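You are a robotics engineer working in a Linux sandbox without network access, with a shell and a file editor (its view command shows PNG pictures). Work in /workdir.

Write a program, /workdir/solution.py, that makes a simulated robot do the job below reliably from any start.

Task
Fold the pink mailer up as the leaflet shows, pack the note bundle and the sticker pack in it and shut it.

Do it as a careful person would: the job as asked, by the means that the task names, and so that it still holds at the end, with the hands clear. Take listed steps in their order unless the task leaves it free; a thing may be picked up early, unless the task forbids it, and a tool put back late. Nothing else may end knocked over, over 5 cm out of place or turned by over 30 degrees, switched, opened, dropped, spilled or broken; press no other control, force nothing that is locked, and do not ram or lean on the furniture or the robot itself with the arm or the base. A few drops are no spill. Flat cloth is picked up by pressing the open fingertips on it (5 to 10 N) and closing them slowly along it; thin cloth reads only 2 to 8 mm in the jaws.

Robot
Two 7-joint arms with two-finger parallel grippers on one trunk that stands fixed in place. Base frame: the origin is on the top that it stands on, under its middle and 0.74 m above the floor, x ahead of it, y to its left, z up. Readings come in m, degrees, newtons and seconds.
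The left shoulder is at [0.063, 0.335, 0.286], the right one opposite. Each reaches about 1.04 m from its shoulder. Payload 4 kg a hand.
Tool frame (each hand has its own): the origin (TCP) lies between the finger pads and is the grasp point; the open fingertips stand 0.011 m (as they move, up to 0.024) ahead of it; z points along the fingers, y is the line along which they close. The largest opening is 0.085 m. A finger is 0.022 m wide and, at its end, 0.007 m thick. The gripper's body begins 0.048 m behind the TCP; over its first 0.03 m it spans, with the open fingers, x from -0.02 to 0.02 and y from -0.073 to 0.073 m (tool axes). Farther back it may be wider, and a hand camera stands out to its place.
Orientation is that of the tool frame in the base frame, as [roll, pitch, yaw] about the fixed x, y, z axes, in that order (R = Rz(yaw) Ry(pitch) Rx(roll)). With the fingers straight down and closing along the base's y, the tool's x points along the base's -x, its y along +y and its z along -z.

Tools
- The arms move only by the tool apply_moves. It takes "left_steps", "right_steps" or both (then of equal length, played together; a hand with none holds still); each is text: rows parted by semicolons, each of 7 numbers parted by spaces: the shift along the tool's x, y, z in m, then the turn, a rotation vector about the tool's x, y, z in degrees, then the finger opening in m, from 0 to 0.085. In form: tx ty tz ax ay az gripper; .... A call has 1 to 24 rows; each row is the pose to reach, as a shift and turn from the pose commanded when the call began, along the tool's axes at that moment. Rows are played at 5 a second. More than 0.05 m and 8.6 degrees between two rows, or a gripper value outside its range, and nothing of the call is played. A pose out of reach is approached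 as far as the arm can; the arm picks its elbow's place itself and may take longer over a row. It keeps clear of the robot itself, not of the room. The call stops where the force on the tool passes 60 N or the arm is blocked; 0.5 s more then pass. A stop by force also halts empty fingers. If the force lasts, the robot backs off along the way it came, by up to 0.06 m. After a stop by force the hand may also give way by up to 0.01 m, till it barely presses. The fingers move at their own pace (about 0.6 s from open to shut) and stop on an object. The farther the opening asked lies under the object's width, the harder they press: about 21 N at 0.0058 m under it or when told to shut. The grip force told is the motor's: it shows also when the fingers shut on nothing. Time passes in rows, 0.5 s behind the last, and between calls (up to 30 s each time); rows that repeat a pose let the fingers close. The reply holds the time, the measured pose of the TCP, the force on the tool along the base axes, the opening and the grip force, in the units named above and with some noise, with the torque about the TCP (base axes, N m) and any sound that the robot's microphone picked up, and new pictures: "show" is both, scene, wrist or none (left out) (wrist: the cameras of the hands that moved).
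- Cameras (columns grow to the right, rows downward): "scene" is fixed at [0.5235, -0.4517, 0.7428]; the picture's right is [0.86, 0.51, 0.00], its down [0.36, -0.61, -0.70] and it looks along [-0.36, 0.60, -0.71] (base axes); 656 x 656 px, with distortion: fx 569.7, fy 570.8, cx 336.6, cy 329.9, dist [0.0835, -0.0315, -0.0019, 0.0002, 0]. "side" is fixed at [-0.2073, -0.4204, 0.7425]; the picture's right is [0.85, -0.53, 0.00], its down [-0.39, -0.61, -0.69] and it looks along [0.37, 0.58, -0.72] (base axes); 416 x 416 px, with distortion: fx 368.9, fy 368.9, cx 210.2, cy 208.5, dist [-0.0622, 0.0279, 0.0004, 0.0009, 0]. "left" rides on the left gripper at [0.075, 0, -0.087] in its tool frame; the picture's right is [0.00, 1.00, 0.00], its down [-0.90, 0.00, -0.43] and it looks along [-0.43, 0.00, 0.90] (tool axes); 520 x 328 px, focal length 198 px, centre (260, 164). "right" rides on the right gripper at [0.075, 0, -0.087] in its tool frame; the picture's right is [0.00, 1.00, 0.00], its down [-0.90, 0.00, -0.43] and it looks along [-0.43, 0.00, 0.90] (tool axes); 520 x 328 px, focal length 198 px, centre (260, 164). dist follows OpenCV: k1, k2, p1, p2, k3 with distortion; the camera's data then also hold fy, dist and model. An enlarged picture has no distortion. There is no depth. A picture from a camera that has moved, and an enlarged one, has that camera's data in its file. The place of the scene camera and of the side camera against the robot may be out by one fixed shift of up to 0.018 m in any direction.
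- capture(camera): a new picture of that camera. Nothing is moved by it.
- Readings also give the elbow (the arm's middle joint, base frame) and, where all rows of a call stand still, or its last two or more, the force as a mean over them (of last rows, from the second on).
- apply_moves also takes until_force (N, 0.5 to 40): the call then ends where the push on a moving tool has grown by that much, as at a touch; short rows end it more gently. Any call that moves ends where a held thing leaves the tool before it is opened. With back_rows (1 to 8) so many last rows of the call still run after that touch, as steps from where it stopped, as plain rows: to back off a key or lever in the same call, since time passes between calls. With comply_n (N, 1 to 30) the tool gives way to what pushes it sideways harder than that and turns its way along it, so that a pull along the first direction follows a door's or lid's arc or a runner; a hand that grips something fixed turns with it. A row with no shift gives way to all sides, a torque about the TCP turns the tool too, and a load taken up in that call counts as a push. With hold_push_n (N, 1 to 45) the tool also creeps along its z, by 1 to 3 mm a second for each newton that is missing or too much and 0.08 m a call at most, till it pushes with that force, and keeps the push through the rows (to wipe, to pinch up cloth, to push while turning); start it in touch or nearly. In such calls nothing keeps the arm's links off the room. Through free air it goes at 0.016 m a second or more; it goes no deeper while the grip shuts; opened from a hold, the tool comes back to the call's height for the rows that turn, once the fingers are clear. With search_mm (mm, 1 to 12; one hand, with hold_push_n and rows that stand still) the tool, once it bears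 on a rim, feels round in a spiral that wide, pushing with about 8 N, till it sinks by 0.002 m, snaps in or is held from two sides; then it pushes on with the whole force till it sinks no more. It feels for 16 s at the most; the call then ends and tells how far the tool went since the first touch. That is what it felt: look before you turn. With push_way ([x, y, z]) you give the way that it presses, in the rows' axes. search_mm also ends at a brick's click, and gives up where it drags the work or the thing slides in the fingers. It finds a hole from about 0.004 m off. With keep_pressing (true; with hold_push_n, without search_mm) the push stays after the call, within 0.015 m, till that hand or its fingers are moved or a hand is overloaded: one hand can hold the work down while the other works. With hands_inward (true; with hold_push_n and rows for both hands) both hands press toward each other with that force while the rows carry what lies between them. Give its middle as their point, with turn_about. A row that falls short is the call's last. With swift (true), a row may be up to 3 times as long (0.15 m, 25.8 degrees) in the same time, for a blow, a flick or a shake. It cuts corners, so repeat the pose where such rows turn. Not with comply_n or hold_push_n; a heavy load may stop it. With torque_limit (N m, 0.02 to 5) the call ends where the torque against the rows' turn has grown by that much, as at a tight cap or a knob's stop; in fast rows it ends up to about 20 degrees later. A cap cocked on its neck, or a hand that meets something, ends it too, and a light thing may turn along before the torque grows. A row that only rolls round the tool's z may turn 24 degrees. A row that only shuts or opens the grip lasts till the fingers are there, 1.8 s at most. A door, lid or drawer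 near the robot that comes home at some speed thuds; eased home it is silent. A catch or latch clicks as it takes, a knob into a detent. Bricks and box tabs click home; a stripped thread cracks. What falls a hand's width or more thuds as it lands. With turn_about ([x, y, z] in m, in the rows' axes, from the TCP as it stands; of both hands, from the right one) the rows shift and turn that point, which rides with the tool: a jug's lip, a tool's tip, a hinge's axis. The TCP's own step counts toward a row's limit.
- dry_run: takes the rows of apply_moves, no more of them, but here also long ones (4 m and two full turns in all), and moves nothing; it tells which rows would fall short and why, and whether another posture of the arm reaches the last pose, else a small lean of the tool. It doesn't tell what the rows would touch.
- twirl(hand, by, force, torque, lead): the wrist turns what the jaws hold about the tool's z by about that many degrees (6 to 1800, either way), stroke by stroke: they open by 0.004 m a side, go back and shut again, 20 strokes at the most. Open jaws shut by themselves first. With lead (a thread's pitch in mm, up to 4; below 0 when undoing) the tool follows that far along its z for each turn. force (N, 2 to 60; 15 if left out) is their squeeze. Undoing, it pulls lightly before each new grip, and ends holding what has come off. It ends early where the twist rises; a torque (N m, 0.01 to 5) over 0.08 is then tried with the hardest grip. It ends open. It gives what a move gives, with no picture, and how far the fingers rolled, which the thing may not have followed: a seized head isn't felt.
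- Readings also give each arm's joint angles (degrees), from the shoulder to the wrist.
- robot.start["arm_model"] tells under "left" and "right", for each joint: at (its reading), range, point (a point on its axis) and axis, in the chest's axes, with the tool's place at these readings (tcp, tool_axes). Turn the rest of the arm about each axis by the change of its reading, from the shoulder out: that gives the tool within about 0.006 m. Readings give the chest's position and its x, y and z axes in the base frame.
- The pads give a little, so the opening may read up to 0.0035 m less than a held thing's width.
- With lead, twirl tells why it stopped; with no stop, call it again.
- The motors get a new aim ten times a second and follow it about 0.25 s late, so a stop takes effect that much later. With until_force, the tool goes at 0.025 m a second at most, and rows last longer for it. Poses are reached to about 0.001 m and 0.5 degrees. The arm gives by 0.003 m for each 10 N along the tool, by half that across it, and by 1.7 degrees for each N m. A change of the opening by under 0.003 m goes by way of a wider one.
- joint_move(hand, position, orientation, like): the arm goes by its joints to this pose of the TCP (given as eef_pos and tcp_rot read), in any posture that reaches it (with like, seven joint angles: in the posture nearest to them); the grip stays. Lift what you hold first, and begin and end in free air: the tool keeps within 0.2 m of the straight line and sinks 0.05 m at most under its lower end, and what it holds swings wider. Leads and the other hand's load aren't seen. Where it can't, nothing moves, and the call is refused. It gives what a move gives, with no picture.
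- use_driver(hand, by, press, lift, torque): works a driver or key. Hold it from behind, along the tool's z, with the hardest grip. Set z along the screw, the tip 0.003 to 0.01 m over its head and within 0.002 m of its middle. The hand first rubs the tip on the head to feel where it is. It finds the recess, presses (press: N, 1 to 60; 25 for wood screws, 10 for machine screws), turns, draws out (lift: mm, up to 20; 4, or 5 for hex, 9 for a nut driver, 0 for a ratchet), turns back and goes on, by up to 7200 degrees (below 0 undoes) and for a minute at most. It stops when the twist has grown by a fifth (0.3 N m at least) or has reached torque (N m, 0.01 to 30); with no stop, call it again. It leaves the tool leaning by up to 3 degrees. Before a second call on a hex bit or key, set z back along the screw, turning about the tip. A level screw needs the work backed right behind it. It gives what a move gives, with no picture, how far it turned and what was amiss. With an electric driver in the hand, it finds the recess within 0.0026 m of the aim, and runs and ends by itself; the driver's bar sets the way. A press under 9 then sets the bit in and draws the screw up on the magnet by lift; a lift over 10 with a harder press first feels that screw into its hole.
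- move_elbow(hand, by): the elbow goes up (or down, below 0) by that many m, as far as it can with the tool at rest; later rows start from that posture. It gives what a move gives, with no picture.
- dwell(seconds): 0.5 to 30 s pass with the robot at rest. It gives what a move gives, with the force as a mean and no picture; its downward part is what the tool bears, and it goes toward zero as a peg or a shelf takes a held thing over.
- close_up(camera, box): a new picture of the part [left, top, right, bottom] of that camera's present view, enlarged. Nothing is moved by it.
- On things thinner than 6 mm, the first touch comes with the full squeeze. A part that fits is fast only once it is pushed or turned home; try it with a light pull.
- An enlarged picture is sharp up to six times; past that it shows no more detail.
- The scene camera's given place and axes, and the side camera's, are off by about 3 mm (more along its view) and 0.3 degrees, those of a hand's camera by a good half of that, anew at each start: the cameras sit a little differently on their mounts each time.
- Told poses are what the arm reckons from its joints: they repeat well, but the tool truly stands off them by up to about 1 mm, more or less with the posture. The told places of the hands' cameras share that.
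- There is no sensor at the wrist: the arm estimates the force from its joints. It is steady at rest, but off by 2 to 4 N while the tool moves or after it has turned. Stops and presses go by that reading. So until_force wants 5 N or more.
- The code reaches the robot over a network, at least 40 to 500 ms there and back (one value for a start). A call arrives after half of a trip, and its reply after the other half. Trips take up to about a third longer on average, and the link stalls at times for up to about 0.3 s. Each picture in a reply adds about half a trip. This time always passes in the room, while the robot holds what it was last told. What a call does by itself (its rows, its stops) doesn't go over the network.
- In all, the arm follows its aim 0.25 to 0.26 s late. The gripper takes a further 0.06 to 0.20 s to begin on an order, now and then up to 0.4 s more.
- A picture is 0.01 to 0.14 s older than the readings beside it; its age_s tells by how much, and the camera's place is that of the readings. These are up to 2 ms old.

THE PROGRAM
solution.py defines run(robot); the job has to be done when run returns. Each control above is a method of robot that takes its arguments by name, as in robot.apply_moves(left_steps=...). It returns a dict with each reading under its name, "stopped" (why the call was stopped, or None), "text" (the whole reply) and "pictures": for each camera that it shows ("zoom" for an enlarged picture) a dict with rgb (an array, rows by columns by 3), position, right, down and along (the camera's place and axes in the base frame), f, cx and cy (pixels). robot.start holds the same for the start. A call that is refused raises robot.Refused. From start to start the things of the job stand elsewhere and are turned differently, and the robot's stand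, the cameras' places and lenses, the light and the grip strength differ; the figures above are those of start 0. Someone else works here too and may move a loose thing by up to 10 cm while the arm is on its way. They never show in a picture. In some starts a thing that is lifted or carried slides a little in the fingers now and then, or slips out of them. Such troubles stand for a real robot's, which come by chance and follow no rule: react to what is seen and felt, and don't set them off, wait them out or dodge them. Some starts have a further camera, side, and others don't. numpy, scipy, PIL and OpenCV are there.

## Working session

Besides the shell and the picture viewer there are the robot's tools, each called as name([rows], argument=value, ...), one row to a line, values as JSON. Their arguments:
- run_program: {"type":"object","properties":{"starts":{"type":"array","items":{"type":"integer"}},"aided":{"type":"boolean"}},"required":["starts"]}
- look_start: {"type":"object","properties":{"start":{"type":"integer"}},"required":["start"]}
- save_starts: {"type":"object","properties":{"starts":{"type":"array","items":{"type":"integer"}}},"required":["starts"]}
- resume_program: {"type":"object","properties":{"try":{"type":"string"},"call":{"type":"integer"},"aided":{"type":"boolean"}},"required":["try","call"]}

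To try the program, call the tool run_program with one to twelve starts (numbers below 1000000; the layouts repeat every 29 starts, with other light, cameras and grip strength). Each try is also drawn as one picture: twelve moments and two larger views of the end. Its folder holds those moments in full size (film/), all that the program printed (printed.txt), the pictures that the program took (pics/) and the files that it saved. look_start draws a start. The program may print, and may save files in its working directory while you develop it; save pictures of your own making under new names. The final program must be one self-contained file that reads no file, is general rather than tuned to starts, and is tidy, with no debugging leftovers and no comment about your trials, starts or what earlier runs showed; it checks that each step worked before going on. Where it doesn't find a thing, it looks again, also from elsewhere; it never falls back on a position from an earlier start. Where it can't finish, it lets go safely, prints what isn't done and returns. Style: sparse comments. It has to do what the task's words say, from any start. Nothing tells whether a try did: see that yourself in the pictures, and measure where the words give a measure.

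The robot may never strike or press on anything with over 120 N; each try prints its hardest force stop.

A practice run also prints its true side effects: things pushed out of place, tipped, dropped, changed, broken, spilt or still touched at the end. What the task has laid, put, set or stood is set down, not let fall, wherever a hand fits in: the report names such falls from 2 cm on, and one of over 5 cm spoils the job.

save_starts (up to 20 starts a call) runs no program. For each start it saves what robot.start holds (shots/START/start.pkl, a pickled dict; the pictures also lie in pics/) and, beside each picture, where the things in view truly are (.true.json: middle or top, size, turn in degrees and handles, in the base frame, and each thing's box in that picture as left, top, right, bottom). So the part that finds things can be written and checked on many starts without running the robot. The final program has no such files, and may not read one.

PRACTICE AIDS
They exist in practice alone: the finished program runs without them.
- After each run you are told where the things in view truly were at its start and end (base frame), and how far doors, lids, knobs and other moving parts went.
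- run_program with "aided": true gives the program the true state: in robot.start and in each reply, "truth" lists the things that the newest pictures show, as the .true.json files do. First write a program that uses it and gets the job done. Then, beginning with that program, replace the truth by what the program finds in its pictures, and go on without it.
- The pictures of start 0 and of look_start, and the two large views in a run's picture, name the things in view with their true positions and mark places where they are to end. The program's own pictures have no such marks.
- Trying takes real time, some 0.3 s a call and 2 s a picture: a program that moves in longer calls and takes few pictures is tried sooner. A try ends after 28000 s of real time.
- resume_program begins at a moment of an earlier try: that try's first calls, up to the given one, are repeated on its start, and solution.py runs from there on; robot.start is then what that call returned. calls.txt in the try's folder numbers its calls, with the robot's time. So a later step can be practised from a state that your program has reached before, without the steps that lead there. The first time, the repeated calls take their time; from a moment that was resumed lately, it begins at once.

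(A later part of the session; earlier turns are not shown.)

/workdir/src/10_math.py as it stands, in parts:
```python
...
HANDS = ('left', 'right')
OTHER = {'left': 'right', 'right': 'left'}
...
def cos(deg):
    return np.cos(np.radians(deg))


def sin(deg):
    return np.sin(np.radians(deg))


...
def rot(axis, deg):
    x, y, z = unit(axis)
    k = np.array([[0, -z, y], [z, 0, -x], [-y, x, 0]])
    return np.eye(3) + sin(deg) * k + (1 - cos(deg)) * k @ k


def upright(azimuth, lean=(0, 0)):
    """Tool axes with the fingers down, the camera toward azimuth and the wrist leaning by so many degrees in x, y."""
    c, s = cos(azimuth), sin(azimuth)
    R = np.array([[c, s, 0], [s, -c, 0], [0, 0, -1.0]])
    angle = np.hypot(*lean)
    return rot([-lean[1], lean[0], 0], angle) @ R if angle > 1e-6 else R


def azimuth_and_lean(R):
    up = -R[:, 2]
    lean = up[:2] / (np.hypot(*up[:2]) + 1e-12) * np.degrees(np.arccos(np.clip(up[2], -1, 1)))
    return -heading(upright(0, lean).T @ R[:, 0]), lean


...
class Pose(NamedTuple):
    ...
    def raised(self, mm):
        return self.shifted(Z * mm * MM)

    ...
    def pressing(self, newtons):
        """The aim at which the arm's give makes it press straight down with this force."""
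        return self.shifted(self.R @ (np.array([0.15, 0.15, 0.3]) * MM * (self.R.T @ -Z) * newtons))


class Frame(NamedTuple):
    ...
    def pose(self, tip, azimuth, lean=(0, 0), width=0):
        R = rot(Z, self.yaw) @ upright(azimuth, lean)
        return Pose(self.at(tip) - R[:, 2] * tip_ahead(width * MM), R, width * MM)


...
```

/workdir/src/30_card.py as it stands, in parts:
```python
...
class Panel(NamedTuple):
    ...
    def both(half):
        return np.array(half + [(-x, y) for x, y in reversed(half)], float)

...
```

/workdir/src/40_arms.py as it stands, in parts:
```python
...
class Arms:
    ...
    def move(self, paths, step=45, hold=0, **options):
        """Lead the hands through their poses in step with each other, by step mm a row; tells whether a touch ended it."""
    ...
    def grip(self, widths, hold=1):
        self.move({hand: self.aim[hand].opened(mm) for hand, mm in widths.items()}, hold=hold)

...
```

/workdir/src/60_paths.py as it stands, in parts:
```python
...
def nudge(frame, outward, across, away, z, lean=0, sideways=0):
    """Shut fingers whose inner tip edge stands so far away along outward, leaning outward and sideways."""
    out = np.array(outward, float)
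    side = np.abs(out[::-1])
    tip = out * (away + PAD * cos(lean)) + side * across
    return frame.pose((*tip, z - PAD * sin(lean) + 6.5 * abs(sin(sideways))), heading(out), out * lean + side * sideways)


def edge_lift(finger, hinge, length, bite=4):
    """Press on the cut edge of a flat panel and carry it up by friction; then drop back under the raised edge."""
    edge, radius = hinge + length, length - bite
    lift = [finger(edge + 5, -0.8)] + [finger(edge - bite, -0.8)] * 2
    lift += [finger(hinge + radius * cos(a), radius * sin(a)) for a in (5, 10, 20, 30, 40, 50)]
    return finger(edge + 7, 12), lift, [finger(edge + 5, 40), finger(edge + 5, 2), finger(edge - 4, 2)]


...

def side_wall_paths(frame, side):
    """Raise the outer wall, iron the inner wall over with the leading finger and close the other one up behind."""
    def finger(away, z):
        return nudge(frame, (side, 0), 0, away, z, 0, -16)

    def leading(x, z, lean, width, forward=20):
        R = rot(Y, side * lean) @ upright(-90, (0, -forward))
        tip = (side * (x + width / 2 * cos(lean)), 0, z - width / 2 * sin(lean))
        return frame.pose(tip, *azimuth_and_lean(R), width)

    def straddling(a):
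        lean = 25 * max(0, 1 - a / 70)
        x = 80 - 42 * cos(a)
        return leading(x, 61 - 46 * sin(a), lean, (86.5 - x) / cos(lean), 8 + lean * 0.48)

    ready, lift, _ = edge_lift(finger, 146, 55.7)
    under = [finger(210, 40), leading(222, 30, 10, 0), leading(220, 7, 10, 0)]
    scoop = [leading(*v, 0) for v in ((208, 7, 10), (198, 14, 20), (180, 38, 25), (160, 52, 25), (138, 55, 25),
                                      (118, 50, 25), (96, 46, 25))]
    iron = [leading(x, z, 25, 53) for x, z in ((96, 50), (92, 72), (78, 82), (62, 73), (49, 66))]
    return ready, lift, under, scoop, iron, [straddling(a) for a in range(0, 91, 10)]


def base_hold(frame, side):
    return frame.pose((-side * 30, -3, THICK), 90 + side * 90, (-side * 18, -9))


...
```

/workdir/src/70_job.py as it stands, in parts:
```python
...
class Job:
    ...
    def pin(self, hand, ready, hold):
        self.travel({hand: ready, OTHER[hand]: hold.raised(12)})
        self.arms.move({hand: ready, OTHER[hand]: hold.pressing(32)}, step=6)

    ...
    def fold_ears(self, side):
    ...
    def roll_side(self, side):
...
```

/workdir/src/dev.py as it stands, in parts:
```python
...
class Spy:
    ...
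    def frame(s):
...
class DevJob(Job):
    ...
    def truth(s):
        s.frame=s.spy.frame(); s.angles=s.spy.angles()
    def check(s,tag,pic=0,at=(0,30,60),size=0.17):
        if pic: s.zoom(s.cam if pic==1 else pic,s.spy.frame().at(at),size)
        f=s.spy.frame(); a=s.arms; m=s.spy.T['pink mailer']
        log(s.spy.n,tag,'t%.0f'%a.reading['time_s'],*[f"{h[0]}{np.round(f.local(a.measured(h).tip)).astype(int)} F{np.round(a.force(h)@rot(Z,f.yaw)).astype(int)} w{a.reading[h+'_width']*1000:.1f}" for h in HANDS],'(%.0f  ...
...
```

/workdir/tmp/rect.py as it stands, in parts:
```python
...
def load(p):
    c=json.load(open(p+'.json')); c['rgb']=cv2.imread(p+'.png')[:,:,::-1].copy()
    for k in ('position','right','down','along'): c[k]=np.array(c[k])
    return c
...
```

```bash
cd /workdir && cat src/70_job.py src/dev.py exp/a1.py mk.sh tmp/last.sh tmp/fake.py tmp/t3.py
```

```text
# ---------------------------------------------------------------- the job

class Job:
    def __init__(self, robot):
        self.arms = Arms(robot)
        self.frame = None
        self.angles = {}

    def obstacles(self):
        return [card_balls(self.frame, self.angles)] if self.frame else []

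    def travel(self, goals):
        self.arms.travel(goals, self.obstacles(), 0.035)

    def raise_front_wall(self):
        frame, arms = self.frame, self.arms
        wall = np.vstack([card_balls(frame, {'front': a}, ['front']) for a in (110, 125, 142)])
        best = (-np.inf,)
        for hand, across in product(HANDS, (-25, 25, -55, 55)):
            pushes = []
            for sideways in (0, -10, 10, -20, 20):
                paths = front_wall_paths(frame, across, sideways)
                key = [paths[0], *paths[3][::4], paths[3][-1]]
                pushes.append((comfort(hand, key) - abs(sideways) / 50 - 3 * sprawl(key), paths))
            merit, paths = max(pushes, key=lambda push: push[0])
            merit -= abs(across) / 200
            pusher = arm_balls(hand, paths[3][-1])
            for x, azimuth, lx, ly in product((0.3, 1), range(0, 360, 30), (0, -15, 15), (0, 10)):
                cost = np.hypot(lx, ly) / 100
                if merit + 1 - cost > best[0]:
                    hold = frame.pose((x * across, 15, THICK), azimuth, (lx, ly))
                    balls = moving_balls(OTHER[hand], hold)
                    ease = min(comfort(OTHER[hand], [hold]), gap(balls, pusher) / 0.03, gap(balls, wall) / 0.008)
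                    cost += 5 * max(0, SIGN[hand] * (hold.backed(200).p[1] - paths[0].backed(200).p[1]))
                    best = max(best, (merit + ease - cost, hand, hold, paths), key=lambda b: b[0])
        _, hand, hold, (ready, lift, under, fold, leave) = best
        holder = OTHER[hand]
        self.travel({hand: ready, holder: hold.raised(12)})
        arms.move({hand: ready, holder: hold.pressing(28)}, step=6)
        arms.move({hand: lift}, step=5)
        self.check('lift')
        arms.move({hand: under}, step=20)
        arms.move({hand: fold}, hold=20)
        self.check('over')
        arms.move({hand: leave})
        arms.move({holder: hold.raised(25)})

    def carry_blank(self, spot, bulge=0.0):
        frames = glide(self.frame, spot, bulge)
        grips = []
        for hand, x, azimuth, lean in product(HANDS, (-30, 30, -60, 60), (0, 180), (0, -12, 12, -24, 24)):
            path = [frame.pose((x, -56.8, 26), azimuth, (lean, 0)) for frame in frames]
            merit = comfort(hand, [path[0].opened(36)] + path[::2]) - abs(lean) / 100 - abs(x) / 500
            grips.append((merit, hand, path))
        _, hand, path = max(grips, key=lambda grip: grip[0])
        top = self.frame.at((0, -56.3 * cos(self.angles['front']), 0)) - self.frame.at((0, 0, 0))
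        over = path[0].opened(36).shifted(0.7 * top)
        self.travel({hand: over.raised(42), OTHER[hand]: AWAY[OTHER[hand]]})
        self.arms.move({hand: over})
        self.arms.move({hand: [path[0].opened(20), path[0]]}, hold=3)
        self.check('grip')
        self.arms.move({hand: path[1:]}, step=20)
        self.check('carried')
        self.arms.grip({hand: 25})
        self.arms.move({hand: path[-1].opened(25).raised(45)})

    def pin(self, hand, ready, hold):
        self.travel({hand: ready, OTHER[hand]: hold.raised(12)})
        self.arms.move({hand: ready, OTHER[hand]: hold.pressing(32)}, step=6)

    def raise_back_wall(self):
        arms = self.arms
        ready, lift, under, fold, right_lid, leave = back_wall_paths(self.frame)
        hold = self.frame.pose((10, -28, THICK), -90, (14, -23))
        self.pin('left', ready, hold)
        arms.move({'left': lift}, step=5)
        self.check('lift')
        arms.move({'left': under}, step=20)
        arms.move({'left': fold}, step=15, hold=25)
        self.check('over', 1)
        arms.move({'left': right_lid}, step=15, hold=10)
        self.check('lid')
        arms.move({'left': leave}, step=12)
        arms.move({'right': hold.raised(25)})

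    def fold_ears(self, side):
        arms, hand = self.arms, HANDS[side < 0]
        hold = base_hold(self.frame, side)
        for end in (-1, 1):
            ready, fold, leave = ear_paths(self.frame, side, end)
            if end < 0:
                self.pin(hand, ready, hold)
            else:
                arms.move({hand: [ready.shifted(self.frame.at((0, -70, 0)) - self.frame.at((0, 0, 0))), ready]})
            arms.move({hand: fold[:8]})
            self.check('ear')
            arms.move({hand: fold[8:]}, hold=20)
            self.check('ear', 1)
            arms.move({hand: leave})
            self.check('ear')
        arms.move({OTHER[hand]: hold.raised(25)})

    def roll_side(self, side):
        arms, hand = self.arms, HANDS[side < 0]
        hold = base_hold(self.frame, side)
        ready, lift, under, scoop, iron, tuck = side_wall_paths(self.frame, side)
        at = (side * 90, 0, 40), 0.1
        self.pin(hand, ready, hold)
        arms.move({hand: lift}, step=5)
        self.check('lift', 1, *at)
        arms.move({hand: under}, step=20)
        self.check('under')
        arms.move({hand: scoop[:4]}, step=12)
        self.check('scoop', 1, *at)
        arms.move({hand: scoop[4:]}, step=12)
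        self.check('scoop', 1, *at)
        arms.move({hand: iron[0]}, hold=2)
        arms.move({hand: iron[1:]}, step=10)
        self.check('iron', 1, *at)
        for k in range(0, 10, 3):
            arms.move({hand: [p for p in tuck[max(0, k - 2):k + 1] for _ in range(2)]})
            self.check('tuck', 1, *at)
        arms.grip({hand: 0}, hold=4)
        self.check('squeeze')
        arms.grip({hand: 24})
        arms.move({hand: arms.aim[hand].raised(65), OTHER[hand]: hold.raised(25)})
        self.check('done', 1, *at)


np.set_printoptions(precision=4,suppress=True,linewidth=200)
LOG=open('log.txt','w')
def log(*a):
    print(*a,file=LOG); LOG.flush()
NAMES={'front wall':'front','back wall':'back','lid':'lid','tuck flap':'flap'}
for _s,_w in ((1,'right'),(-1,'left')):
    for _a,_b in (('front ear','front ear'),('back ear','back ear'),('lid wing','wing'),('outer wall','outer'),('wall top','rim'),('inner wall','inner')): NAMES[_w+' '+_a]=(_b,_s)
def short(k): return k if isinstance(k,str) else ''.join(w[0] for w in k[0].split())+'-+'[k[1]>0]
class Spy:
    def __init__(s,robot):
        s.r=robot; s.start=robot.start; s.Refused=robot.Refused; s.T={}; s.n=0; s.cams=dict(robot.start.get('pictures') or {}); s.note(robot.start)
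    def note(s,r):
        s.now={t['name'].replace('pink mailer ',''):t for t in r.get('truth',[])}; s.T.update(s.now); return r
    def __getattr__(s,k):
        def f(**kw):
            r=s.note(getattr(s.r,k)(**kw)); s.n+=1
            if k=='apply_moves':
                extra=[l for l in r['text'].split('\n') if l and not l.startswith(('left_','right_','chest','time_s','left joints allow','right joints allow'))]
                if extra: log('   >>',s.n,extra)
            return r
        return f
    def frame(s):
        t=s.T['pink mailer']; f=Frame(*t['centre'][:2],t['yaw']); ang=s.angles(); pl=placements(ang); A=[(0,0)]; B=[t['centre'][:2]]
        for n,t in s.now.items():
            if n in NAMES and 'ear' not in n and 'wing' not in n:
                p=PANELS[NAMES[n]]
                if p.parent=='base' or abs(pl[p.parent][0][2,2]-1)<1e-3 and t['pivot'][2]<0.004: A.append(np.array(p.outward)*p.hinge*MM); B.append(t['pivot'][:2])
        if len(A)<3: return f
        A=np.array(A)@[1,1j]; B=np.array(B)@[1,1j]; r=((B-B.mean())*np.conj(A-A.mean())).sum(); r/=abs(r); c=B.mean()-r*A.mean()
        return Frame(c.real,c.imag,np.degrees(np.angle(r)))
    def angles(s): return {NAMES[n]:t['now'] for n,t in s.T.items() if n in NAMES}
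class DevJob(Job):
    def __init__(s,robot):
        s.spy=Spy(robot); super().__init__(s.spy); s.cam='scene'
    def zoom(s,cam,at,size):
        if cam in HANDS:
            p,R,_=s.arms.measured(cam); A=R@CAMERA_AXES; c=dict(position=p+R@CAMERA_AT,right=A[:,0],down=A[:,1],along=A[:,2],f=197.8,cx=260,cy=164); W,H=520,328
        else:
            if cam not in s.spy.cams: s.spy.cams[cam]=s.spy.capture(camera=cam)['pictures'][cam]
            c=s.spy.cams[cam]; H,W=c['rgb'].shape[:2]
        d=np.array(at)-c['position']; z=d@c['along']; u=c['f']*(d@c['right'])/z+c['cx']; v=c['f']*(d@c['down'])/z+c['cy']; r=c['f']*size/z
        s.spy.close_up(camera=cam,box=[int(max(0,u-r)),int(max(0,v-r)),int(min(W,u+r)),int(min(H,v+r))])
    def truth(s):
        s.frame=s.spy.frame(); s.angles=s.spy.angles()
    def check(s,tag,pic=0,at=(0,30,60),size=0.17):
        if pic: s.zoom(s.cam if pic==1 else pic,s.spy.frame().at(at),size)
        f=s.spy.frame(); a=s.arms; m=s.spy.T['pink mailer']
        log(s.spy.n,tag,'t%.0f'%a.reading['time_s'],*[f"{h[0]}{np.round(f.local(a.measured(h).tip)).astype(int)} F{np.round(a.force(h)@rot(Z,f.yaw)).astype(int)} w{a.reading[h+'_width']*1000:.1f}" for h in HANDS],'(%.0f %.0f %.1f z%.0f t%s)'%(f.x*1000,f.y*1000,f.yaw,m['centre'][2]*1000,m['tilt']),' '.join('%s=%.0f'%(short(NAMES.get(n,n)),t['now']) for n,t in s.spy.now.items() if abs(t.get('now',0))>1.5))
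    def joints(s): log('   J',*[np.round(s.arms.reading[h+'_joint angles']).astype(int) for h in HANDS])
    def travel(s,goals,*a,**k):
        super().travel(goals,*a,**k); s.joints()
def run(robot):
    import traceback
    try: main(DevJob(robot))
    except Exception: log(traceback.format_exc()[-900:])
def main(j):
    j.truth(); j.cam='side'
    j.raise_front_wall(); j.check('front'); j.truth()
    j.carry_blank(BACK_SPOT); j.check('P1',1,(0,190,40),0.13); j.truth()
    j.raise_back_wall(); j.check('back'); j.truth()
    j.carry_blank(WORK_SPOT,0.03); j.check('A',1); j.truth()
    for s in (-1,1): j.fold_ears(s); j.check('EARS'); j.truth()
    for s in (1,-1): j.roll_side(s); j.check('SIDE'); j.truth()
#!/bin/bash
cd /workdir; cat src/[0-8]*.py src/dev.py "$@" > solution.py
#!/bin/bash
# log of the newest run and a montage of its pictures
cd /workdir; R=$(ls -d runs/* | tail -1); echo $R; cat $R/log.txt 2>/dev/null | cut -c1-${W:-330}
F=$(ls $R/pics/*.png | grep -v /000_ | tail -${3:-12}); [ -n "$F" ] && python3 tmp/mont.py tmp/m.png ${1:-4} ${2:-400} $F
# kinematic stand-in for the robot, to check planning code offline
import glob,os,sys,pickle,json,time
os.chdir('/workdir/tmp')
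for f in sorted(glob.glob('/workdir/src/[0-8]*.py')): exec(compile(open(f).read(),f,'exec'))
def things(n):
    T={}
    for f in glob.glob(f'/workdir/shots/{n}/pics/*.true.json'):
        for t in json.load(open(f))['things']: T[t['name']]=t
    return T
class Fake:
    class Refused(Exception): pass
    def __init__(s,n):
        s.start=pickle.load(open(f'/workdir/shots/{n}/start.pkl','rb')); s.t=0; s.pose=Arms(s).aim; s.reset()
    def reset(s): s.m=dict(margin=99,j7=0,fix=1,hands=1,sprawl=0,low=1)
    def apply_moves(s,**kw):
        rows={}
        for h in HANDS:
            if h+'_steps' in kw:
                p,R,_=s.pose[h]; A=np.array([[float(v) for v in r.split()] for r in kw[h+'_steps'].split(';')]); assert len(A)<=24
                rows[h]=[Pose(p+R@a[:3],R@Rotation.from_rotvec(a[3:6],degrees=True).as_matrix(),a[6]) for a in A]
        for i in range(len(A)):
            for h in rows:
                assert rows_between(s.pose[h],rows[h][i],0.048)<1.04
                s.pose[h]=q=rows[h][i]; _,r,m=posture(h,q); M=s.m
                M['margin']=min(M['margin'],m); M['fix']=min(M['fix'],gap(hand_balls(q),FIXTURES)); M['sprawl']=max(M['sprawl'],sprawl([q]))
                if s.t>8: M['j7']=max(M['j7'],abs(r))
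            s.m['hands']=min(s.m['hands'],gap(arm_balls('left',s.pose['left']),arm_balls('right',s.pose['right'])))
        s.t+=len(A)*0.2+0.7
        r=dict(stopped=None,text='',time_s=s.t)
        for h in HANDS:
            q=s.pose[h]; r.update({h+'_eef_pos':q.p,h+'_tcp_rot':Rotation.from_matrix(q.R).as_euler('xyz',degrees=True),h+'_width':q.width,h+'_wrist_force':[0,0,0],h+'_joint angles':[0]*6+[posture(h,q)[1]]})
        return r
    def report(s,tag):
        M=s.m; o='%s t%.0f m%.0f j%.0f f%.0f h%.0f s%.0f |'%(tag,s.t,M['margin'],M['j7'],M['fix']*1e3,M['hands']*1e3,M['sprawl']*1e3); s.reset(); return o
exec(open('/workdir/tmp/fake.py').read())
r=Fake(24); j=Job(r)
Job.check=lambda s,tag,*a,**k:print(r.report(tag),end=' ')
j.frame=BACK_SPOT; j.angles['front']=85
j.raise_back_wall(); j.angles.update(back=84,lid=-10,flap=18); print()
j.carry_blank(WORK_SPOT,0.03); j.frame=WORK_SPOT; print()
for s in (-1,1):
    j.fold_ears(s); j.angles.update({('front ear',s):85,('back ear',s):85}); print()
for s in (1,-1):
    j.roll_side(s); j.angles.update({(k,s):90 for k in ('outer','rim','inner')}); print()
```

View /workdir/start0/pics/000_scene.png

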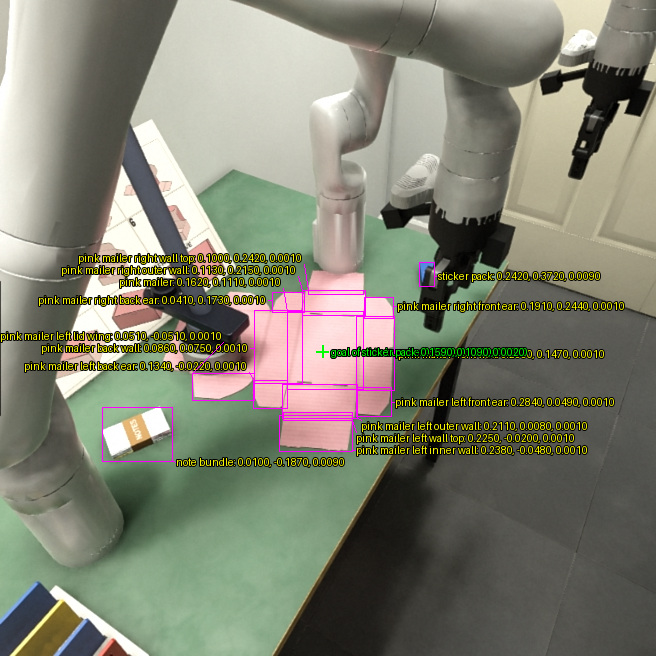

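```bash
cd /workdir && cat runs/016_start24/log.txt | cut -c1-260 | head -70; cat runs/015_start24/log.txt | cut -c1-260 | head -40; cat exp/a2.py; ls runs/016_start24 runs/016_start24/film; cat runs/016_start24/calls.txt | head -30
```

```text
   J [ 73  36  -9 120  35  26  41] [ 44  35   0 119   0  26 -46]
3 lift t12 l[-8 14  3] F[ 5  1 23] w0.0 r[ -24 -105   43] F[-3 -8  4] w0.0 (201 -34 87.3 z1 t0) front=49
6 over t22 l[-8 14  3] F[ 5  1 23] w0.0 r[-24 -31  18] F[-3 -3  6] w0.0 (201 -35 87.2 z1 t0) front=147 fe-=-21 fe+=-21
8 front t25 l[-8 15 26] F[-2 -1 -1] w0.0 r[-24 -96  71] F[0 2 1] w0.0 (201 -35 87.2 z1 t0) front=84 fe-=-6 fe+=-6
   J [ 54  30  -7 114   5  37  29] [ 14  -3  11 118   0  65 -63]
11 grip t31 l[ 30 -56  26] F[-1 -2 -1] w2.0 r[-278 -141  240] F[-1  0  2] w0.0 (202 -35 87.1 z1 t0) front=90 fe+=-6 fe-=-6
12 carried t35 l[ 30 -56  26] F[ 1  0 -1] w2.0 r[ 205 -326  240] F[ 0 -2  2] w0.0 (215 49 -15.1 z1 t0) front=90 fe+=-6 fe-=-6
15 P1 t38 l[ 29 -56  72] F[ 1  1 -2] w24.8 r[ 204 -327  240] F[ 0 -1  2] w0.0 (215 49 -14.9 z1 t0) front=84 fe+=-6 fe-=-6
   J [ 28  33  33 136 -33  27 -42] [ 10  50 -50 136 -60 -14 -87]
19 lift t52 l[ 22 223  36] F[ 0 -2 -2] w0.0 r[ 14 -68   4] F[ 3 -6 32] w0.0 (221 89 -15.5 z1 t0) front=84 fe+=-6 fe-=-6
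24 over t68 l[ 24 -10  14] F[ 0 -2 -1] w0.0 r[ 14 -68   4] F[ 3 -6 31] w0.0 (222 90 -15.5 z1 t0) front=84 fe+=-6 fe-=-6
25 lid t73 l[ 24 -12 121] F[ 0 -1 -1] w0.0 r[ 14 -68   4] F[ 3 -5 32] w0.0 (222 90 -15.4 z1 t0) front=84 fe+=-6 fe-=-6
27 back t78 l[ 23 137  95] F[-1 -3 -2] w0.0 r[ 15 -70  27] F[ 0  1 -1] w0.0 (222 91 -15.4 z1 t0) front=84 fe+=-6 fe-=-6
   J [ 41  26 -35 128  28  33  99] [ 12  -2  10 117   0  65 -62]
31 grip t91 l[-30 -56  26] F[ 2  0 -2] w2.0 r[ 212 -368  240] F[ 0 -2  1] w0.0 (222 90 -15.3 z1 t0) front=90 fe-=-6 fe+=-6
32 carried t96 l[-31 -56  26] F[-2  0 -2] w2.0 r[-321 -103  240] F[-2  0  1] w0.0 (226 0 90.0 z1 t0) front=90 fe-=-6 fe+=-6
35 A t98 l[-30 -56  71] F[-2 -1  1] w24.8 r[-321 -104  240] F[-2  0  1] w0.0 (226 0 90.0 z1 t0) front=84 fe-=-6 fe+=-6
   J [ 53  34  15 135 -78  28 -55] [ 14  34 -12 130 -17  21  -8]
38 ear t108 l[30 -3  5] F[ 4  1 35] w0.0 r[-96 -18  12] F[-2 -1  4] w0.0 (226 0 90.0 z1 t0) fe-=93 front=85 fe+=-6
41 ear t114 l[30 -3  4] F[ 4  1 36] w0.0 r[-54 -29  12] F[-1  0  0] w0.0 (226 0 90.0 z1 t0) fe-=155 front=80 fe+=-6
42 ear t117 l[30 -3  4] F[ 4  2 36] w0.0 r[-124  -24   12] F[-2 -1  1] w0.0 (226 0 90.0 z1 t0) fe-=81 front=77 fe+=-6
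44 ear t121 l[30 -4  5] F[ 4  1 34] w0.0 r[-96  18  13] F[-1 -1 -1] w0.0 (226 0 90.0 z1 t0) fe-=81 front=77 fe+=-6
47 ear t127 l[30 -4  5] F[ 4  1 34] w0.0 r[-54  29  12] F[-1  1  0] w0.0 (226 0 90.0 z1 t0) front=77 fe-=81 fe+=-6
48 ear t130 l[30 -4  5] F[ 3  0 34] w0.0 r[-124   32   13] F[-1  1  1] w0.0 (226 -0 90.0 z1 t0) front=77 fe-=81 fe+=-6
49 EARS t130 l[30 -3 27] F[-1  1  0] w0.0 r[-125   32   13] F[-1  1  1] w0.0 (226 1 90.0 z1 t0) front=77 fe-=81 fe+=-6
   J [ 34  33  15 131 -46  29  22] [ 36  34  -8 134 -68  16 -66]
52 ear t139 l[ 95 -20  13] F[-2  2  4] w0.0 r[-31  -3   4] F[-5 -3 40] w0.0 (226 1 90.0 z1 t0) fe+=93 fe-=81 front=85
55 ear t146 l[ 53 -29  12] F[-3  1  0] w0.0 r[-31  -3   4] F[-5 -3 40] w0.0 (226 1 90.0 z1 t0) fe+=156 fe-=81 front=79
56 ear t148 l[123 -24  12] F[-2  1 -1] w0.0 r[-31  -3   4] F[-4 -3 40] w0.0 (226 1 90.0 z1 t0) fe+=83 fe-=81 front=77
58 ear t152 l[94 19 13] F[-2  0 -1] w0.0 r[-31  -3   4] F[-4 -4 40] w0.0 (226 1 90.0 z1 t0) fe+=83 fe-=81 front=77
61 ear t159 l[54 29 13] F[-1  0  1] w0.0 r[-31  -3   4] F[-4 -3 40] w0.0 (226 1 90.2 z1 t0) fe-=81 front=77 fe+=83
62 ear t161 l[123  31  14] F[-3  0  0] w0.0 r[-31  -3   4] F[-3 -4 41] w0.0 (226 1 90.2 z1 t0) fe-=81 front=77 fe+=83
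63 EARS t162 l[123  31  13] F[-3  1  0] w0.0 r[-31  -3  27] F[0 0 2] w0.0 (226 1 90.2 z1 t0) fe-=81 front=77 fe+=83
   J [ 55  39  46 139 -49  42 -58] [ 37  34  -6 135 -71  17 -63]
67 lift t171 l[193   0  44] F[7 0 9] w0.0 r[-30  -2   4] F[-5 -2 45] w0.0 (226 1 90.2 z1 t0) i+=45 fe-=81 front=77 r+=6 fe+=83
68 under t176 l[219   0   7] F[-2  1  0] w0.0 r[-30  -3   4] F[-4 -2 45] w0.0 (225 1 90.2 z1 t0) i+=18 fe-=81 front=77 fe+=83
70 scoop t178 l[159  -1  52] F[-1  0 -1] w0.0 r[-30  -3   4] F[-5 -2 44] w0.0 (225 1 90.3 z1 t0) i+=49 fe-=81 r+=14 front=77 o+=18 fe+=83
72 scoop t180 l[95  0 46] F[-3  1  0] w0.0 r[-30  -3   4] F[-4 -2 44] w0.0 (225 1 90.3 z1 t0) i+=130 fe+=83 fe-=81 o+=14 r+=9 front=77
75 iron t185 l[72  0 56] F[-2 -1  0] w52.8 r[-30  -3   4] F[-4 -2 44] w0.0 (225 1 90.2 z1 t0) fe+=83 fe-=81 i+=133 front=77 o+=14 r+=8
77 tuck t186 l[62  0 51] F[-2  2  1] w54.0 r[-30  -3   4] F[-4 -2 44] w0.0 (225 1 90.1 z1 t0) fe+=86 fe-=81 front=77 i+=136 o+=10 r+=8
79 tuck t189 l[64  0 33] F[-4  0  0] w44.0 r[-30  -3   4] F[-5 -2 44] w0.0 (225 1 90.0 z1 t0) fe+=92 fe-=81 front=79 o+=5 i+=76
81 tuck t191 l[72 -1 21] F[-2  0  0] w28.0 r[-30  -3   4] F[-5 -2 44] w0.0 (225 1 90.0 z1 t0) fe+=92 o+=5 fe-=81 front=79 i+=76
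83 tuck t193 l[83 -1 16] F[-2  1  0] w5.6 r[-30  -3   4] F[-5 -2 44] w0.0 (225 1 90.0 z1 t0) fe+=92 o+=5 fe-=81 front=79 i+=76
84 squeeze t195 l[83 -1 15] F[-1  0  0] w2.0 r[-30  -3   4] F[-4 -2 44] w0.0 (225 1 90.0 z1 t0) fe+=91 o+=5 fe-=81 front=79 i+=76
87 done t198 l[83  0 81] F[-3  1 -1] w24.0 r[-30  -4  26] F[-2 -1 -2] w0.0 (225 1 90.0 z1 t0) fe-=81 front=79 fe+=91 i+=76 o+=5
87 SIDE t198 l[83  0 81] F[-3  1 -1] w24.0 r[-30  -4  26] F[-2 -1 -2] w0.0 (225 1 90.0 z1 t0) fe-=81 front=79 fe+=91 i+=76 o+=5
   J [ 62  36  27 136 -81  36 -52] [ 40  33  22 138 -35  31 -76]
91 lift t207 l[29 -3  5] F[ 5  0 35] w0.0 r[-194    0   43] F[-9  0  8] w0.0 (225 1 90.0 z1 t0) i-=43 fe+=91 front=79 o+=5 r-=6 i+=76 fe-=81
92 under t211 l[29 -3  5] F[ 4  0 35] w0.0 r[-220    0    7] F[-1 -1 -1] w0.0 (225 1 90.0 z1 t0) i-=18 fe+=91 front=79 o+=5 i+=76 fe-=81
94 scoop t214 l[29 -3  5] F[ 5  1 34] w0.0 r[-160    0   53] F[-1  1  0] w0.0 (225 1 90.0 z1 t0) i-=48 fe+=91 r-=14 front=79 o+=5 o-=18 fe-=81 i+=76
96 scoop t216 l[29 -3  5] F[ 5  1 35] w0.0 r[-96  -1  46] F[0 0 2] w0.0 (225 1 90.0 z1 t0) i-=130 fe-=81 fe+=91 o-=14 r-=9 front=79 o+=5 i+=76
99 iron t220 l[29 -3  5] F[ 5  1 34] w0.0 r[-73  -1  55] F[0 0 0] w53.2 (225 1 90.0 z1 t0) fe-=81 fe+=91 i-=133 front=79 o-=14 o+=5 r-=8 i+=76
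101 tuck t222 l[29 -4  5] F[ 5  1 34] w0.0 r[-62   0  50] F[-2  0  0] w53.2 (225 1 90.0 z1 t0) fe-=89 fe+=91 front=80 i-=136 o-=9 o+=5 r-=8 i+=76
103 tuck t224 l[29 -4  5] F[ 4  1 34] w0.0 r[-65   0  33] F[-1 -1  0] w44.0 (225 1 90.0 z1 t0) fe-=90 fe+=91 i-=146 front=80 o-=3 o+=5 r-=7 i+=76
105 tuck t226 l[28 -4  5] F[ 4  0 33] w0.0 r[-73  -1  21] F[-1  0  1] w28.0 (225 1 90.0 z1 t0) fe-=90 fe+=91 i-=151 o-=3 front=80 o+=5 r-=6 i+=76
107 tuck t228 l[29 -3  5] F[ 4  0 33] w0.0 r[-83  -1  16] F[-1 -1  1] w6.0 (225 1 89.8 z1 t0) fe-=90 o-=5 fe+=91 i-=87 front=80 o+=5 i+=76
108 squeeze t231 l[29 -3  5] F[ 4  0 33] w0.0 r[-83  -1  16] F[-2 -1  1] w2.0 (225 0 89.8 z1 t0) fe-=91 o-=5 fe+=91 i-=86 front=79 o+=5 i+=76
111 done t234 l[30 -3 27] F[-1 -1  1] w0.0 r[-84  -1  81] F[ 0 -1  2] w24.0 (225 1 90.0 z1 t0) fe+=91 front=79 fe-=90 o+=5 i-=86 o-=5 i+=76
111 SIDE t234 l[30 -3 27] F[-1 -1  1] w0.0 r[-84  -1  81] F[ 0 -1  2] w24.0 (225 1 90.0 z1 t0) fe+=91 front=79 fe-=90 o+=5 i-=86 o-=5 i+=76
   J [ 31  35  31 130 -30  30 -41] [  54   35   -6  124  -22   20 -129]
6 pre t48 l[  1 290  12] F[ 0 -2 -1] w0.0 r[ -1 -20   3] F[ 0 -4 25] w0.0 (215 39 -25.3 z1 t0) front=81
7 lift t53 l[  2 268  39] F[-1  9  6] w0.0 r[ -1 -20   3] F[ 0 -4 25] w0.0 (215 39 -25.3 z1 t0) front=81 flap=48
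8 under t54 l[  1 282   3] F[3 6 1] w0.0 r[ -1 -20   3] F[ 0 -5 25] w0.0 (215 39 -25.3 z1 t0) front=81 flap=21
9 l t56 l[  1 273  11] F[0 1 1] w0.0 r[ -1 -20   3] F[ 0 -4 25] w0.0 (215 39 -25.3 z1 t0) front=81 flap=35
11 l t57 l[  1 266  25] F[ 1  0 -1] w0.0 r[ -1 -20   3] F[ 0 -4 25] w0.0 (215 39 -25.2 z1 t0) flap=30 front=81 back=3 lid=4
12 l t58 l[  1 249  50] F[-1  0  0] w0.0 r[ -1 -20   3] F[ 0 -5 25] w0.0 (215 39 -25.2 z1 t0) flap=29 front=81 back=8 lid=8
14 l t60 l[  1 214  90] F[ 1  1 -1] w0.0 r[ -1 -20   3] F[ 1 -4 25] w0.0 (215 39 -25.2 z1 t0) flap=26 front=81 lid=14 back=22
15 l t62 l[  1 174 113] F[-2 -1  0] w0.0 r[ -1 -20   3] F[ 0 -5 25] w0.0 (215 39 -25.2 z1 t0) flap=21 front=81 lid=20 back=35
17 l t63 l[  1 136 115] F[ 0 -1 -1] w0.0 r[ -1 -20   3] F[ 0 -5 25] w0.0 (215 39 -25.2 z1 t0) flap=21 front=81 lid=17 back=50
18 l t65 l[  1 105  91] F[0 0 0] w0.0 r[ -1 -19   3] F[ 0 -4 24] w0.0 (215 39 -25.3 z1 t0) lid=14 front=81 flap=20 back=62
20 l t66 l[ 0 83 49] F[0 0 1] w0.0 r[ -1 -19   3] F[ 0 -5 24] w0.0 (215 39 -25.3 z1 t0) front=81 lid=6 back=72 flap=20
21 l t68 l[ 1 66 35] F[ 0  1 -1] w0.0 r[ -1 -19   3] F[ 0 -5 24] w0.0 (215 39 -25.3 z1 t0) back=89 front=81 lid=6 flap=20
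23 l t68 l[ 1 60 34] F[0 2 0] w0.0 r[ -1 -19   3] F[ 1 -5 25] w0.0 (215 39 -25.2 z1 t0) back=98 front=81 lid=3
24 l t70 l[ 1 54 33] F[0 4 2] w0.0 r[ -1 -19   3] F[ 0 -5 25] w0.0 (215 39 -25.3 z1 t0) back=107 front=81 lid=-8 flap=16
25 l t71 l[ 1 48 31] F[0 5 4] w0.0 r[ -1 -19   3] F[ 0 -5 25] w0.0 (215 39 -25.3 z1 t0) back=116 front=81 lid=-21 flap=16
27 l t72 l[ 1 42 27] F[0 4 5] w0.0 r[ -1 -19   3] F[ 0 -5 25] w0.0 (215 39 -25.3 z1 t0) back=126 front=81 lid=-39 flap=16
28 l t73 l[ 1 37 23] F[1 3 6] w0.0 r[ -1 -19   3] F[ 0 -5 25] w0.0 (215 39 -25.3 z1 t0) back=136 front=81 lid=-54 flap=16
29 l t74 l[ 1 35 21] F[0 4 6] w0.0 r[ -1 -19   3] F[ 0 -5 25] w0.0 (215 39 -25.3 z1 t0) back=139 front=81 lid=-59 be+=-2 be-=-2 flap=16
31 over t77 l[ 1 34 21] F[1 4 5] w0.0 r[ -1 -20   3] F[ 0 -5 25] w0.0 (215 39 -25.5 z1 t0) back=140 front=81 lid=-60 be+=-5 be-=-5 flap=16
32 left t80 l[  0 179  54] F[-1 -2 -2] w0.0 r[ -1 -19   3] F[ 1 -4 25] w0.0 (215 39 -25.5 z1 t0) front=81 lid=-28 flap=16 back=72
34 end t81 l[  1 179  55] F[ 0 -1 -2] w0.0 r[  0 -20  26] F[ 1 -2  1] w0.0 (215 39 -25.3 z1 t0) front=81 lid=-28 flap=16 back=71
   J [ 41  35 -36 113  30  42 110] [  8  -2   7 117   0  65 -62]
40 grip t99 l[ 30 -56  27] F[ 1  0 -1] w2.0 r[ 258 -273  239] F[ 1 -2  1] w0.0 (215 37 -25.3 z1 t0) front=90 back=69 lid=-28
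41 carried t103 l[ 31 -56  27] F[-1 -2 -2] w2.0 r[-318 -108  239] F[-2  0  1] w0.0 (226 -1 89.6 z1 t0) front=90 back=68 lid=-28
   J [  68   -1   30  124    0   57 -127] [  24    0  -13  123    0   56 -127]
45 A t111 l[170 -43 214] F[-1  0 -1] w85.2 r[-170  -44  213] F[-3  0  1] w84.8 (226 -1 90.0 z1 t0) 
def main(j):
    j.spy.capture(camera='scene'); j.truth(); j.cam='side'
    arms=j.arms
    ready, lift, under, fold, leave = back_wall_paths(j.frame)
    hold = j.frame.pose((0, -20, THICK), -65, (10, -5))
    j.travel({'left': ready, 'right': hold.raised(12)})
    arms.move({'left': ready, 'right': hold.pressing(32)}, step=6)
    j.check('pre',1,(0,190,40),0.13)
    arms.move({'left': lift}, step=5); j.check('lift')
    arms.move({'left': under}, step=20); j.check('under')
    for k,p in enumerate(fold):
        arms.move({'left':p},step=15); j.check('l',k in (1,3,5,7,9,12),(0,150-8*k,80),0.14)
    arms.move({'left':p},hold=12); j.check('over',1,(0,40,80),0.14)
    arms.move({'left':leave}); j.check('left')
    arms.move({'right':hold.raised(25)}); j.check('end',1,(0,40,80),0.14)
    j.truth(); j.carry_blank(WORK_SPOT,0.03); j.truth(); j.travel({h:REST[h].opened(85) for h in HANDS}); j.check('A','left')
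runs/016_start24:
calls.txt
film
film.png
log.txt
pics
printed.txt
solution.py

runs/016_start24/film:
00_0s.png
01_19s.png
02_31s.png
03_52s.png
04_73s.png
05_91s.png
06_114s.png
07_127s.png
08_152s.png
09_180s.png
10_201s.png
11_234s.png
1 6.4 s apply_moves
2 7.9 s apply_moves
3 12.1 s apply_moves
4 13.8 s apply_moves
5 19.3 s apply_moves
6 22.1 s apply_moves
7 24.2 s apply_moves
8 25.1 s apply_moves
9 28.2 s apply_moves
10 29.2 s apply_moves
11 31.3 s apply_moves
12 35.3 s apply_moves
13 36.7 s apply_moves
14 37.6 s apply_moves
15 37.8 s close_up
16 43.5 s apply_moves
17 47.0 s apply_moves
18 48.5 s apply_moves
19 52.4 s apply_moves
20 54.2 s apply_moves
21 59.8 s apply_moves
22 65.3 s apply_moves
23 68.1 s apply_moves
24 68.3 s close_up
25 73.3 s apply_moves
26 77.1 s apply_moves
27 78.0 s apply_moves
28 84.6 s apply_moves
29 87.8 s apply_moves
30 88.9 s apply_moves
```

```bash
cd /workdir && python3 -c "
import json
d=json.load(open('shots/24/pics/000_side.true.json'))
for t in d['things']:
    if 'left' not in t['name']: print(t)
print({k:v for k,v in d.items() if k!='things'})
"; cat runs/016_start24/printed.txt | head -30
```

```text
{'name': 'pink mailer', 'centre': [0.201, -0.034, 0.001], 'size': [0.171, 0.112, 0.002], 'yaw': 87.0, 'tilt': 0, 'foot_top_z': [0.0, 0.002], 'box': [159, 220, 233, 276]}
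{'name': 'note bundle', 'centre': [0.236, -0.314, 0.009], 'size': [0.086, 0.049, 0.017], 'yaw': 73.0, 'tilt': 0, 'foot_top_z': [0.0, 0.017], 'box': [77, 281, 114, 303]}
{'name': 'pink mailer inside', 'top': [0.197, -0.034, 0.002], 'size': [0.132, 0.086], 'yaw': 87.0}
{'name': 'sticker pack', 'centre': [0.2, 0.343, 0.009], 'size': [0.06, 0.044, 0.017], 'yaw': -81.0, 'tilt': 0, 'foot_top_z': [0.0, 0.017], 'box': [311, 193, 338, 217]}
{'name': 'pink mailer right front ear', 'centre': [0.289, 0.07, 0.001], 'handles': [[0.286, 0.089, 0.001]], 'moves': 'turns', 'axis': [1.0, -0.05, 0.0], 'pivot': [0.29, 0.045, 0.001], 'now': -0.0, 'shut_open': [90.0, 0.0], 'box': [232, 254, 255, 278]}
{'name': 'pink mailer front wall', 'centre': [0.285, -0.038, 0.001], 'moves': 'turns', 'axis': [-0.05, -1.0, 0.0], 'pivot': [0.257, -0.037, 0.001], 'now': 0.0, 'shut_open': [90.0, 0.0], 'box': [170, 258, 239, 297]}
{'name': 'pink mailer right inner wall', 'centre': [0.21, 0.141, 0.001], 'handles': [[0.211, 0.161, 0.001]], 'moves': 'turns', 'axis': [1.0, -0.05, 0.0], 'pivot': [0.209, 0.113, 0.001], 'now': 0.0, 'shut_open': [90.0, 0.0], 'box': [242, 211, 273, 252]}
{'name': 'pink mailer right wall top', 'centre': [0.208, 0.111, 0.001], 'moves': 'turns', 'axis': [1.0, -0.05, 0.0], 'pivot': [0.208, 0.108, 0.001], 'now': 0.0, 'shut_open': [90.0, 0.0], 'box': [241, 215, 254, 252]}
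{'name': 'pink mailer right outer wall', 'centre': [0.207, 0.08, 0.001], 'moves': 'turns', 'axis': [1.0, -0.05, 0.0], 'pivot': [0.206, 0.051, 0.001], 'now': -0.0, 'shut_open': [90.0, 0.0], 'box': [220, 215, 254, 258]}
{'name': 'pink mailer right back ear', 'centre': [0.124, 0.078, 0.001], 'handles': [[0.129, 0.097, 0.001]], 'moves': 'turns', 'axis': [1.0, -0.05, 0.0], 'pivot': [0.121, 0.053, 0.001], 'now': 0.0, 'shut_open': [90.0, 0.0], 'box': [214, 201, 237, 220]}
{'name': 'pink mailer back wall', 'centre': [0.117, -0.03, 0.001], 'moves': 'turns', 'axis': [0.05, 1.0, 0.0], 'pivot': [0.145, -0.032, 0.001], 'now': -0.0, 'shut_open': [90.0, 0.0], 'box': [156, 202, 219, 236]}
{'time_s': 0.0}
```

```bash
cd /workdir && python3 - <<'E'
import re
s=open('src/60_paths.py').read()
a=s.index('def side_wall_paths'); b=s.index('def base_hold')
s=s[:a]+'''def outer_wall_paths(frame, side):
    def finger(away, z, lean=0):
        return nudge(frame, (side, 0), 0, away, z, lean, -16 - lean / 6)

    scoop = [finger(*v) for v in ((190, 8, 12), (178, 14, 28), (163, 16, 35), (157, 18, 35), (150, 24, 35), (140, 32, 35),
                                  (126, 38, 35), (112, 41, 35), (100, 44, 30), (86, 45, 25))]
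    return (*edge_lift(finger, 146, 55.7), scoop, [finger(112, 41, 35), finger(165, 45, 35)])


def roll_paths(frame, side):
    """One finger lays the inner wall over while the other stands the outer wall up; then they close on both."""
    def astride(x, z, lean, width):
        R = rot(Y, side * lean) @ upright(-90, (0, -8 - 0.35 * lean))
        tip = (side * (x - width / 2 * cos(lean)), 0, z + width / 2 * sin(lean))
        return frame.pose(tip, *azimuth_and_lean(R), width)

    sweep = [astride(x, 38, 40, 44) for x in (190, 140, 112, 100)] + [astride(92, 42, 32, 44), astride(86.5, 44, 24, 44)]
    tuck = [astride(86.5, 42, 12, 44), astride(86.5, 38, 0, 42)]
    tuck += [astride(86.5, 59 - 43 * sin(a), 0, 5 + 43 * cos(a)) for a in range(40, 91, 10)]
    return sweep, tuck


'''+s[b:]
open('src/60_paths.py','w').write(s)
s=open('src/70_job.py').read()
a=s.index('    def roll_side')
s=s[:a]+'''    def roll_side(self, side):
        arms, hand = self.arms, HANDS[side < 0]
        hold = base_hold(self.frame, side)
        ready, lift, under, scoop, leave = outer_wall_paths(self.frame, side)
        sweep, tuck = roll_paths(self.frame, side)
        at = (side * 90, 0, 40), 0.1
        self.pin(hand, ready, hold)
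        arms.move({hand: lift}, step=5)
        self.check('lift')
        arms.move({hand: under}, step=20)
        for k in range(0, 10, 2):
            arms.move({hand: scoop[k:k + 2]}, step=12)
            self.check('scoop', k in (2, 4), *at)
        arms.move({hand: scoop[-1]}, hold=15)
        arms.move({hand: leave}, step=12)
        arms.move({hand: sweep[0]})
        self.check('free', 1, *at)
        for k, p in enumerate(sweep[1:] + tuck):
            arms.move({hand: p}, step=10)
            self.check('roll', k % 2, *at)
        arms.grip({hand: 0}, hold=4)
        self.check('squeeze')
        arms.grip({hand: 24})
        self.check('open')
        arms.move({hand: arms.aim[hand].raised(65), OTHER[hand]: hold.raised(25)})
        self.check('done', 1, *at)
'''
s=s.replace("hold.pressing(32)","hold.pressing(26)")
open('src/70_job.py','w').write(s)
E
cat > exp/a3.py <<'E'
def main(j):
    j.cam='side'; j.spy.capture(camera='scene'); j.spy.capture(camera='side'); j.truth()
    for s in (1,-1): j.fold_ears(s); j.check('EARS'); j.truth()
    for s in (-1,): j.roll_side(s); j.check('SIDE'); j.truth()
E
python3 tmp/t3.py; ./mk.sh exp/a3.py
```

```text
lift t14 m7 j85 f89 h151 s32 | over t30 m7 j84 f134 h48 s49 | lid t34 m7 j47 f158 h43 s0 | 
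grip t50 m7 j131 f60 h53 s77 | carried t54 m15 j126 f74 h164 s0 | 
ear t65 m6 j70 f106 h55 s0 | ear t72 m6 j6 f142 h18 s0 | ear t73 m6 j13 f142 h27 s0 | ear t77 m4 j19 f79 h55 s0 | ear t84 m9 j11 f102 h26 s0 | ear t86 m8 j10 f118 h32 s0 | 
ear t94 m6 j87 f106 h55 s0 | ear t100 m6 j6 f142 h18 s0 | ear t102 m6 j13 f142 h27 s0 | ear t106 m4 j19 f79 h55 s0 | ear t113 m9 j11 f102 h26 s0 | ear t115 m8 j10 f118 h32 s0 | 
lift t124 m6 j106 f106 h83 s0 | scoop t128 m5 j104 f107 h155 s0 | scoop t129 m6 j31 f109 h183 s0 | scoop t130 m6 j31 f117 h168 s0 | scoop t132 m6 j33 f119 h141 s0 | scoop t133 m6 j55 f128 h104 s0 | free t142 m6 j63 f102 h104 s0 | roll t144 m7 j64 f118 h116 s0 | roll t145 m7 j63 f144 h89 s0 | roll t147 m8 j63 f153 h77 s0 | roll t148 m8 j56 f149 h59 s0 | roll t149 m8 j41 f147 h43 s0 | roll t150 m10 j16 f140 h27 s0 | roll t151 m15 j40 f121 h6 s0 | roll t152 m17 j40 f120 h7 s0 | roll t153 m16 j39 f120 h10 s0 | roll t154 m15 j38 f120 h14 s0 | roll t155 m14 j37 f121 h19 s0 | roll t155 m14 j37 f122 h24 s0 | roll t156 m13 j36 f123 h29 s0 | squeeze t158 m13 j36 f123 h29 s0 | open t159 m13 j36 f123 h26 s0 | done t160 m8 j67 f106 h25 s0 | 
lift t169 m6 j106 f106 h28 s0 | scoop t172 m5 j104 f107 h155 s0 | scoop t173 m6 j31 f109 h183 s0 | scoop t175 m6 j31 f117 h168 s0 | scoop t176 m6 j33 f119 h141 s0 | scoop t178 m6 j55 f128 h104 s0 | free t187 m6 j63 f102 h104 s0 | roll t189 m7 j64 f118 h116 s0 | roll t190 m8 j63 f144 h89 s0 | roll t191 m8 j63 f153 h77 s0 | roll t192 m8 j56 f149 h59 s0 | roll t193 m8 j41 f147 h43 s0 | roll t194 m10 j16 f140 h27 s0 | roll t196 m15 j40 f121 h6 s0 | roll t196 m17 j40 f120 h7 s0 | roll t197 m16 j39 f120 h10 s0 | roll t198 m15 j38 f120 h14 s0 | roll t199 m14 j37 f121 h19 s0 | roll t200 m14 j37 f122 h24 s0 | roll t201 m13 j36 f123 h29 s0 | squeeze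 t203 m13 j36 f123 h29 s0 | open t204 m13 j36 f123 h26 s0 | done t205 m8 j67 f106 h25 s0 | 
```

```bash
cd /workdir && python3 - <<'E'
s=open('src/60_paths.py').read()
a=s.index('    tuck = [astride(86.5, 42'); b=s.index('    return sweep, tuck')
s=s[:a]+'''    tuck = [astride(86.5, *v) for v in ((40, 16, 44), (33, 10, 43), (26, 8, 39), (22, 6, 33), (20, 4, 27), (18, 2, 20),
                                        (17, 0, 13), (16, 0, 6))]
'''+s[b:]
open('src/60_paths.py','w').write(s)
E
python3 tmp/t3.py | tail -1; ./mk.sh exp/a3.py
```

```text
lift t169 m6 j106 f106 h28 s0 | scoop t172 m5 j104 f107 h155 s0 | scoop t173 m6 j31 f109 h183 s0 | scoop t175 m6 j31 f117 h168 s0 | scoop t176 m6 j33 f119 h141 s0 | scoop t178 m6 j55 f128 h104 s0 | free t187 m6 j63 f102 h104 s0 | roll t189 m7 j64 f118 h116 s0 | roll t190 m8 j63 f144 h89 s0 | roll t191 m8 j63 f153 h77 s0 | roll t192 m8 j56 f149 h59 s0 | roll t193 m8 j41 f147 h43 s0 | roll t194 m10 j22 f146 h32 s0 | roll t195 m13 j8 f135 h22 s0 | roll t196 m13 j12 f131 h19 s0 | roll t197 m12 j18 f128 h19 s0 | roll t198 m13 j25 f126 h20 s0 | roll t199 m13 j31 f124 h22 s0 | roll t200 m14 j37 f122 h23 s0 | roll t201 m13 j36 f123 h28 s0 | squeeze t202 m13 j36 f123 h29 s0 | open t203 m13 j36 f123 h26 s0 | done t204 m8 j67 f106 h25 s0 | 
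```

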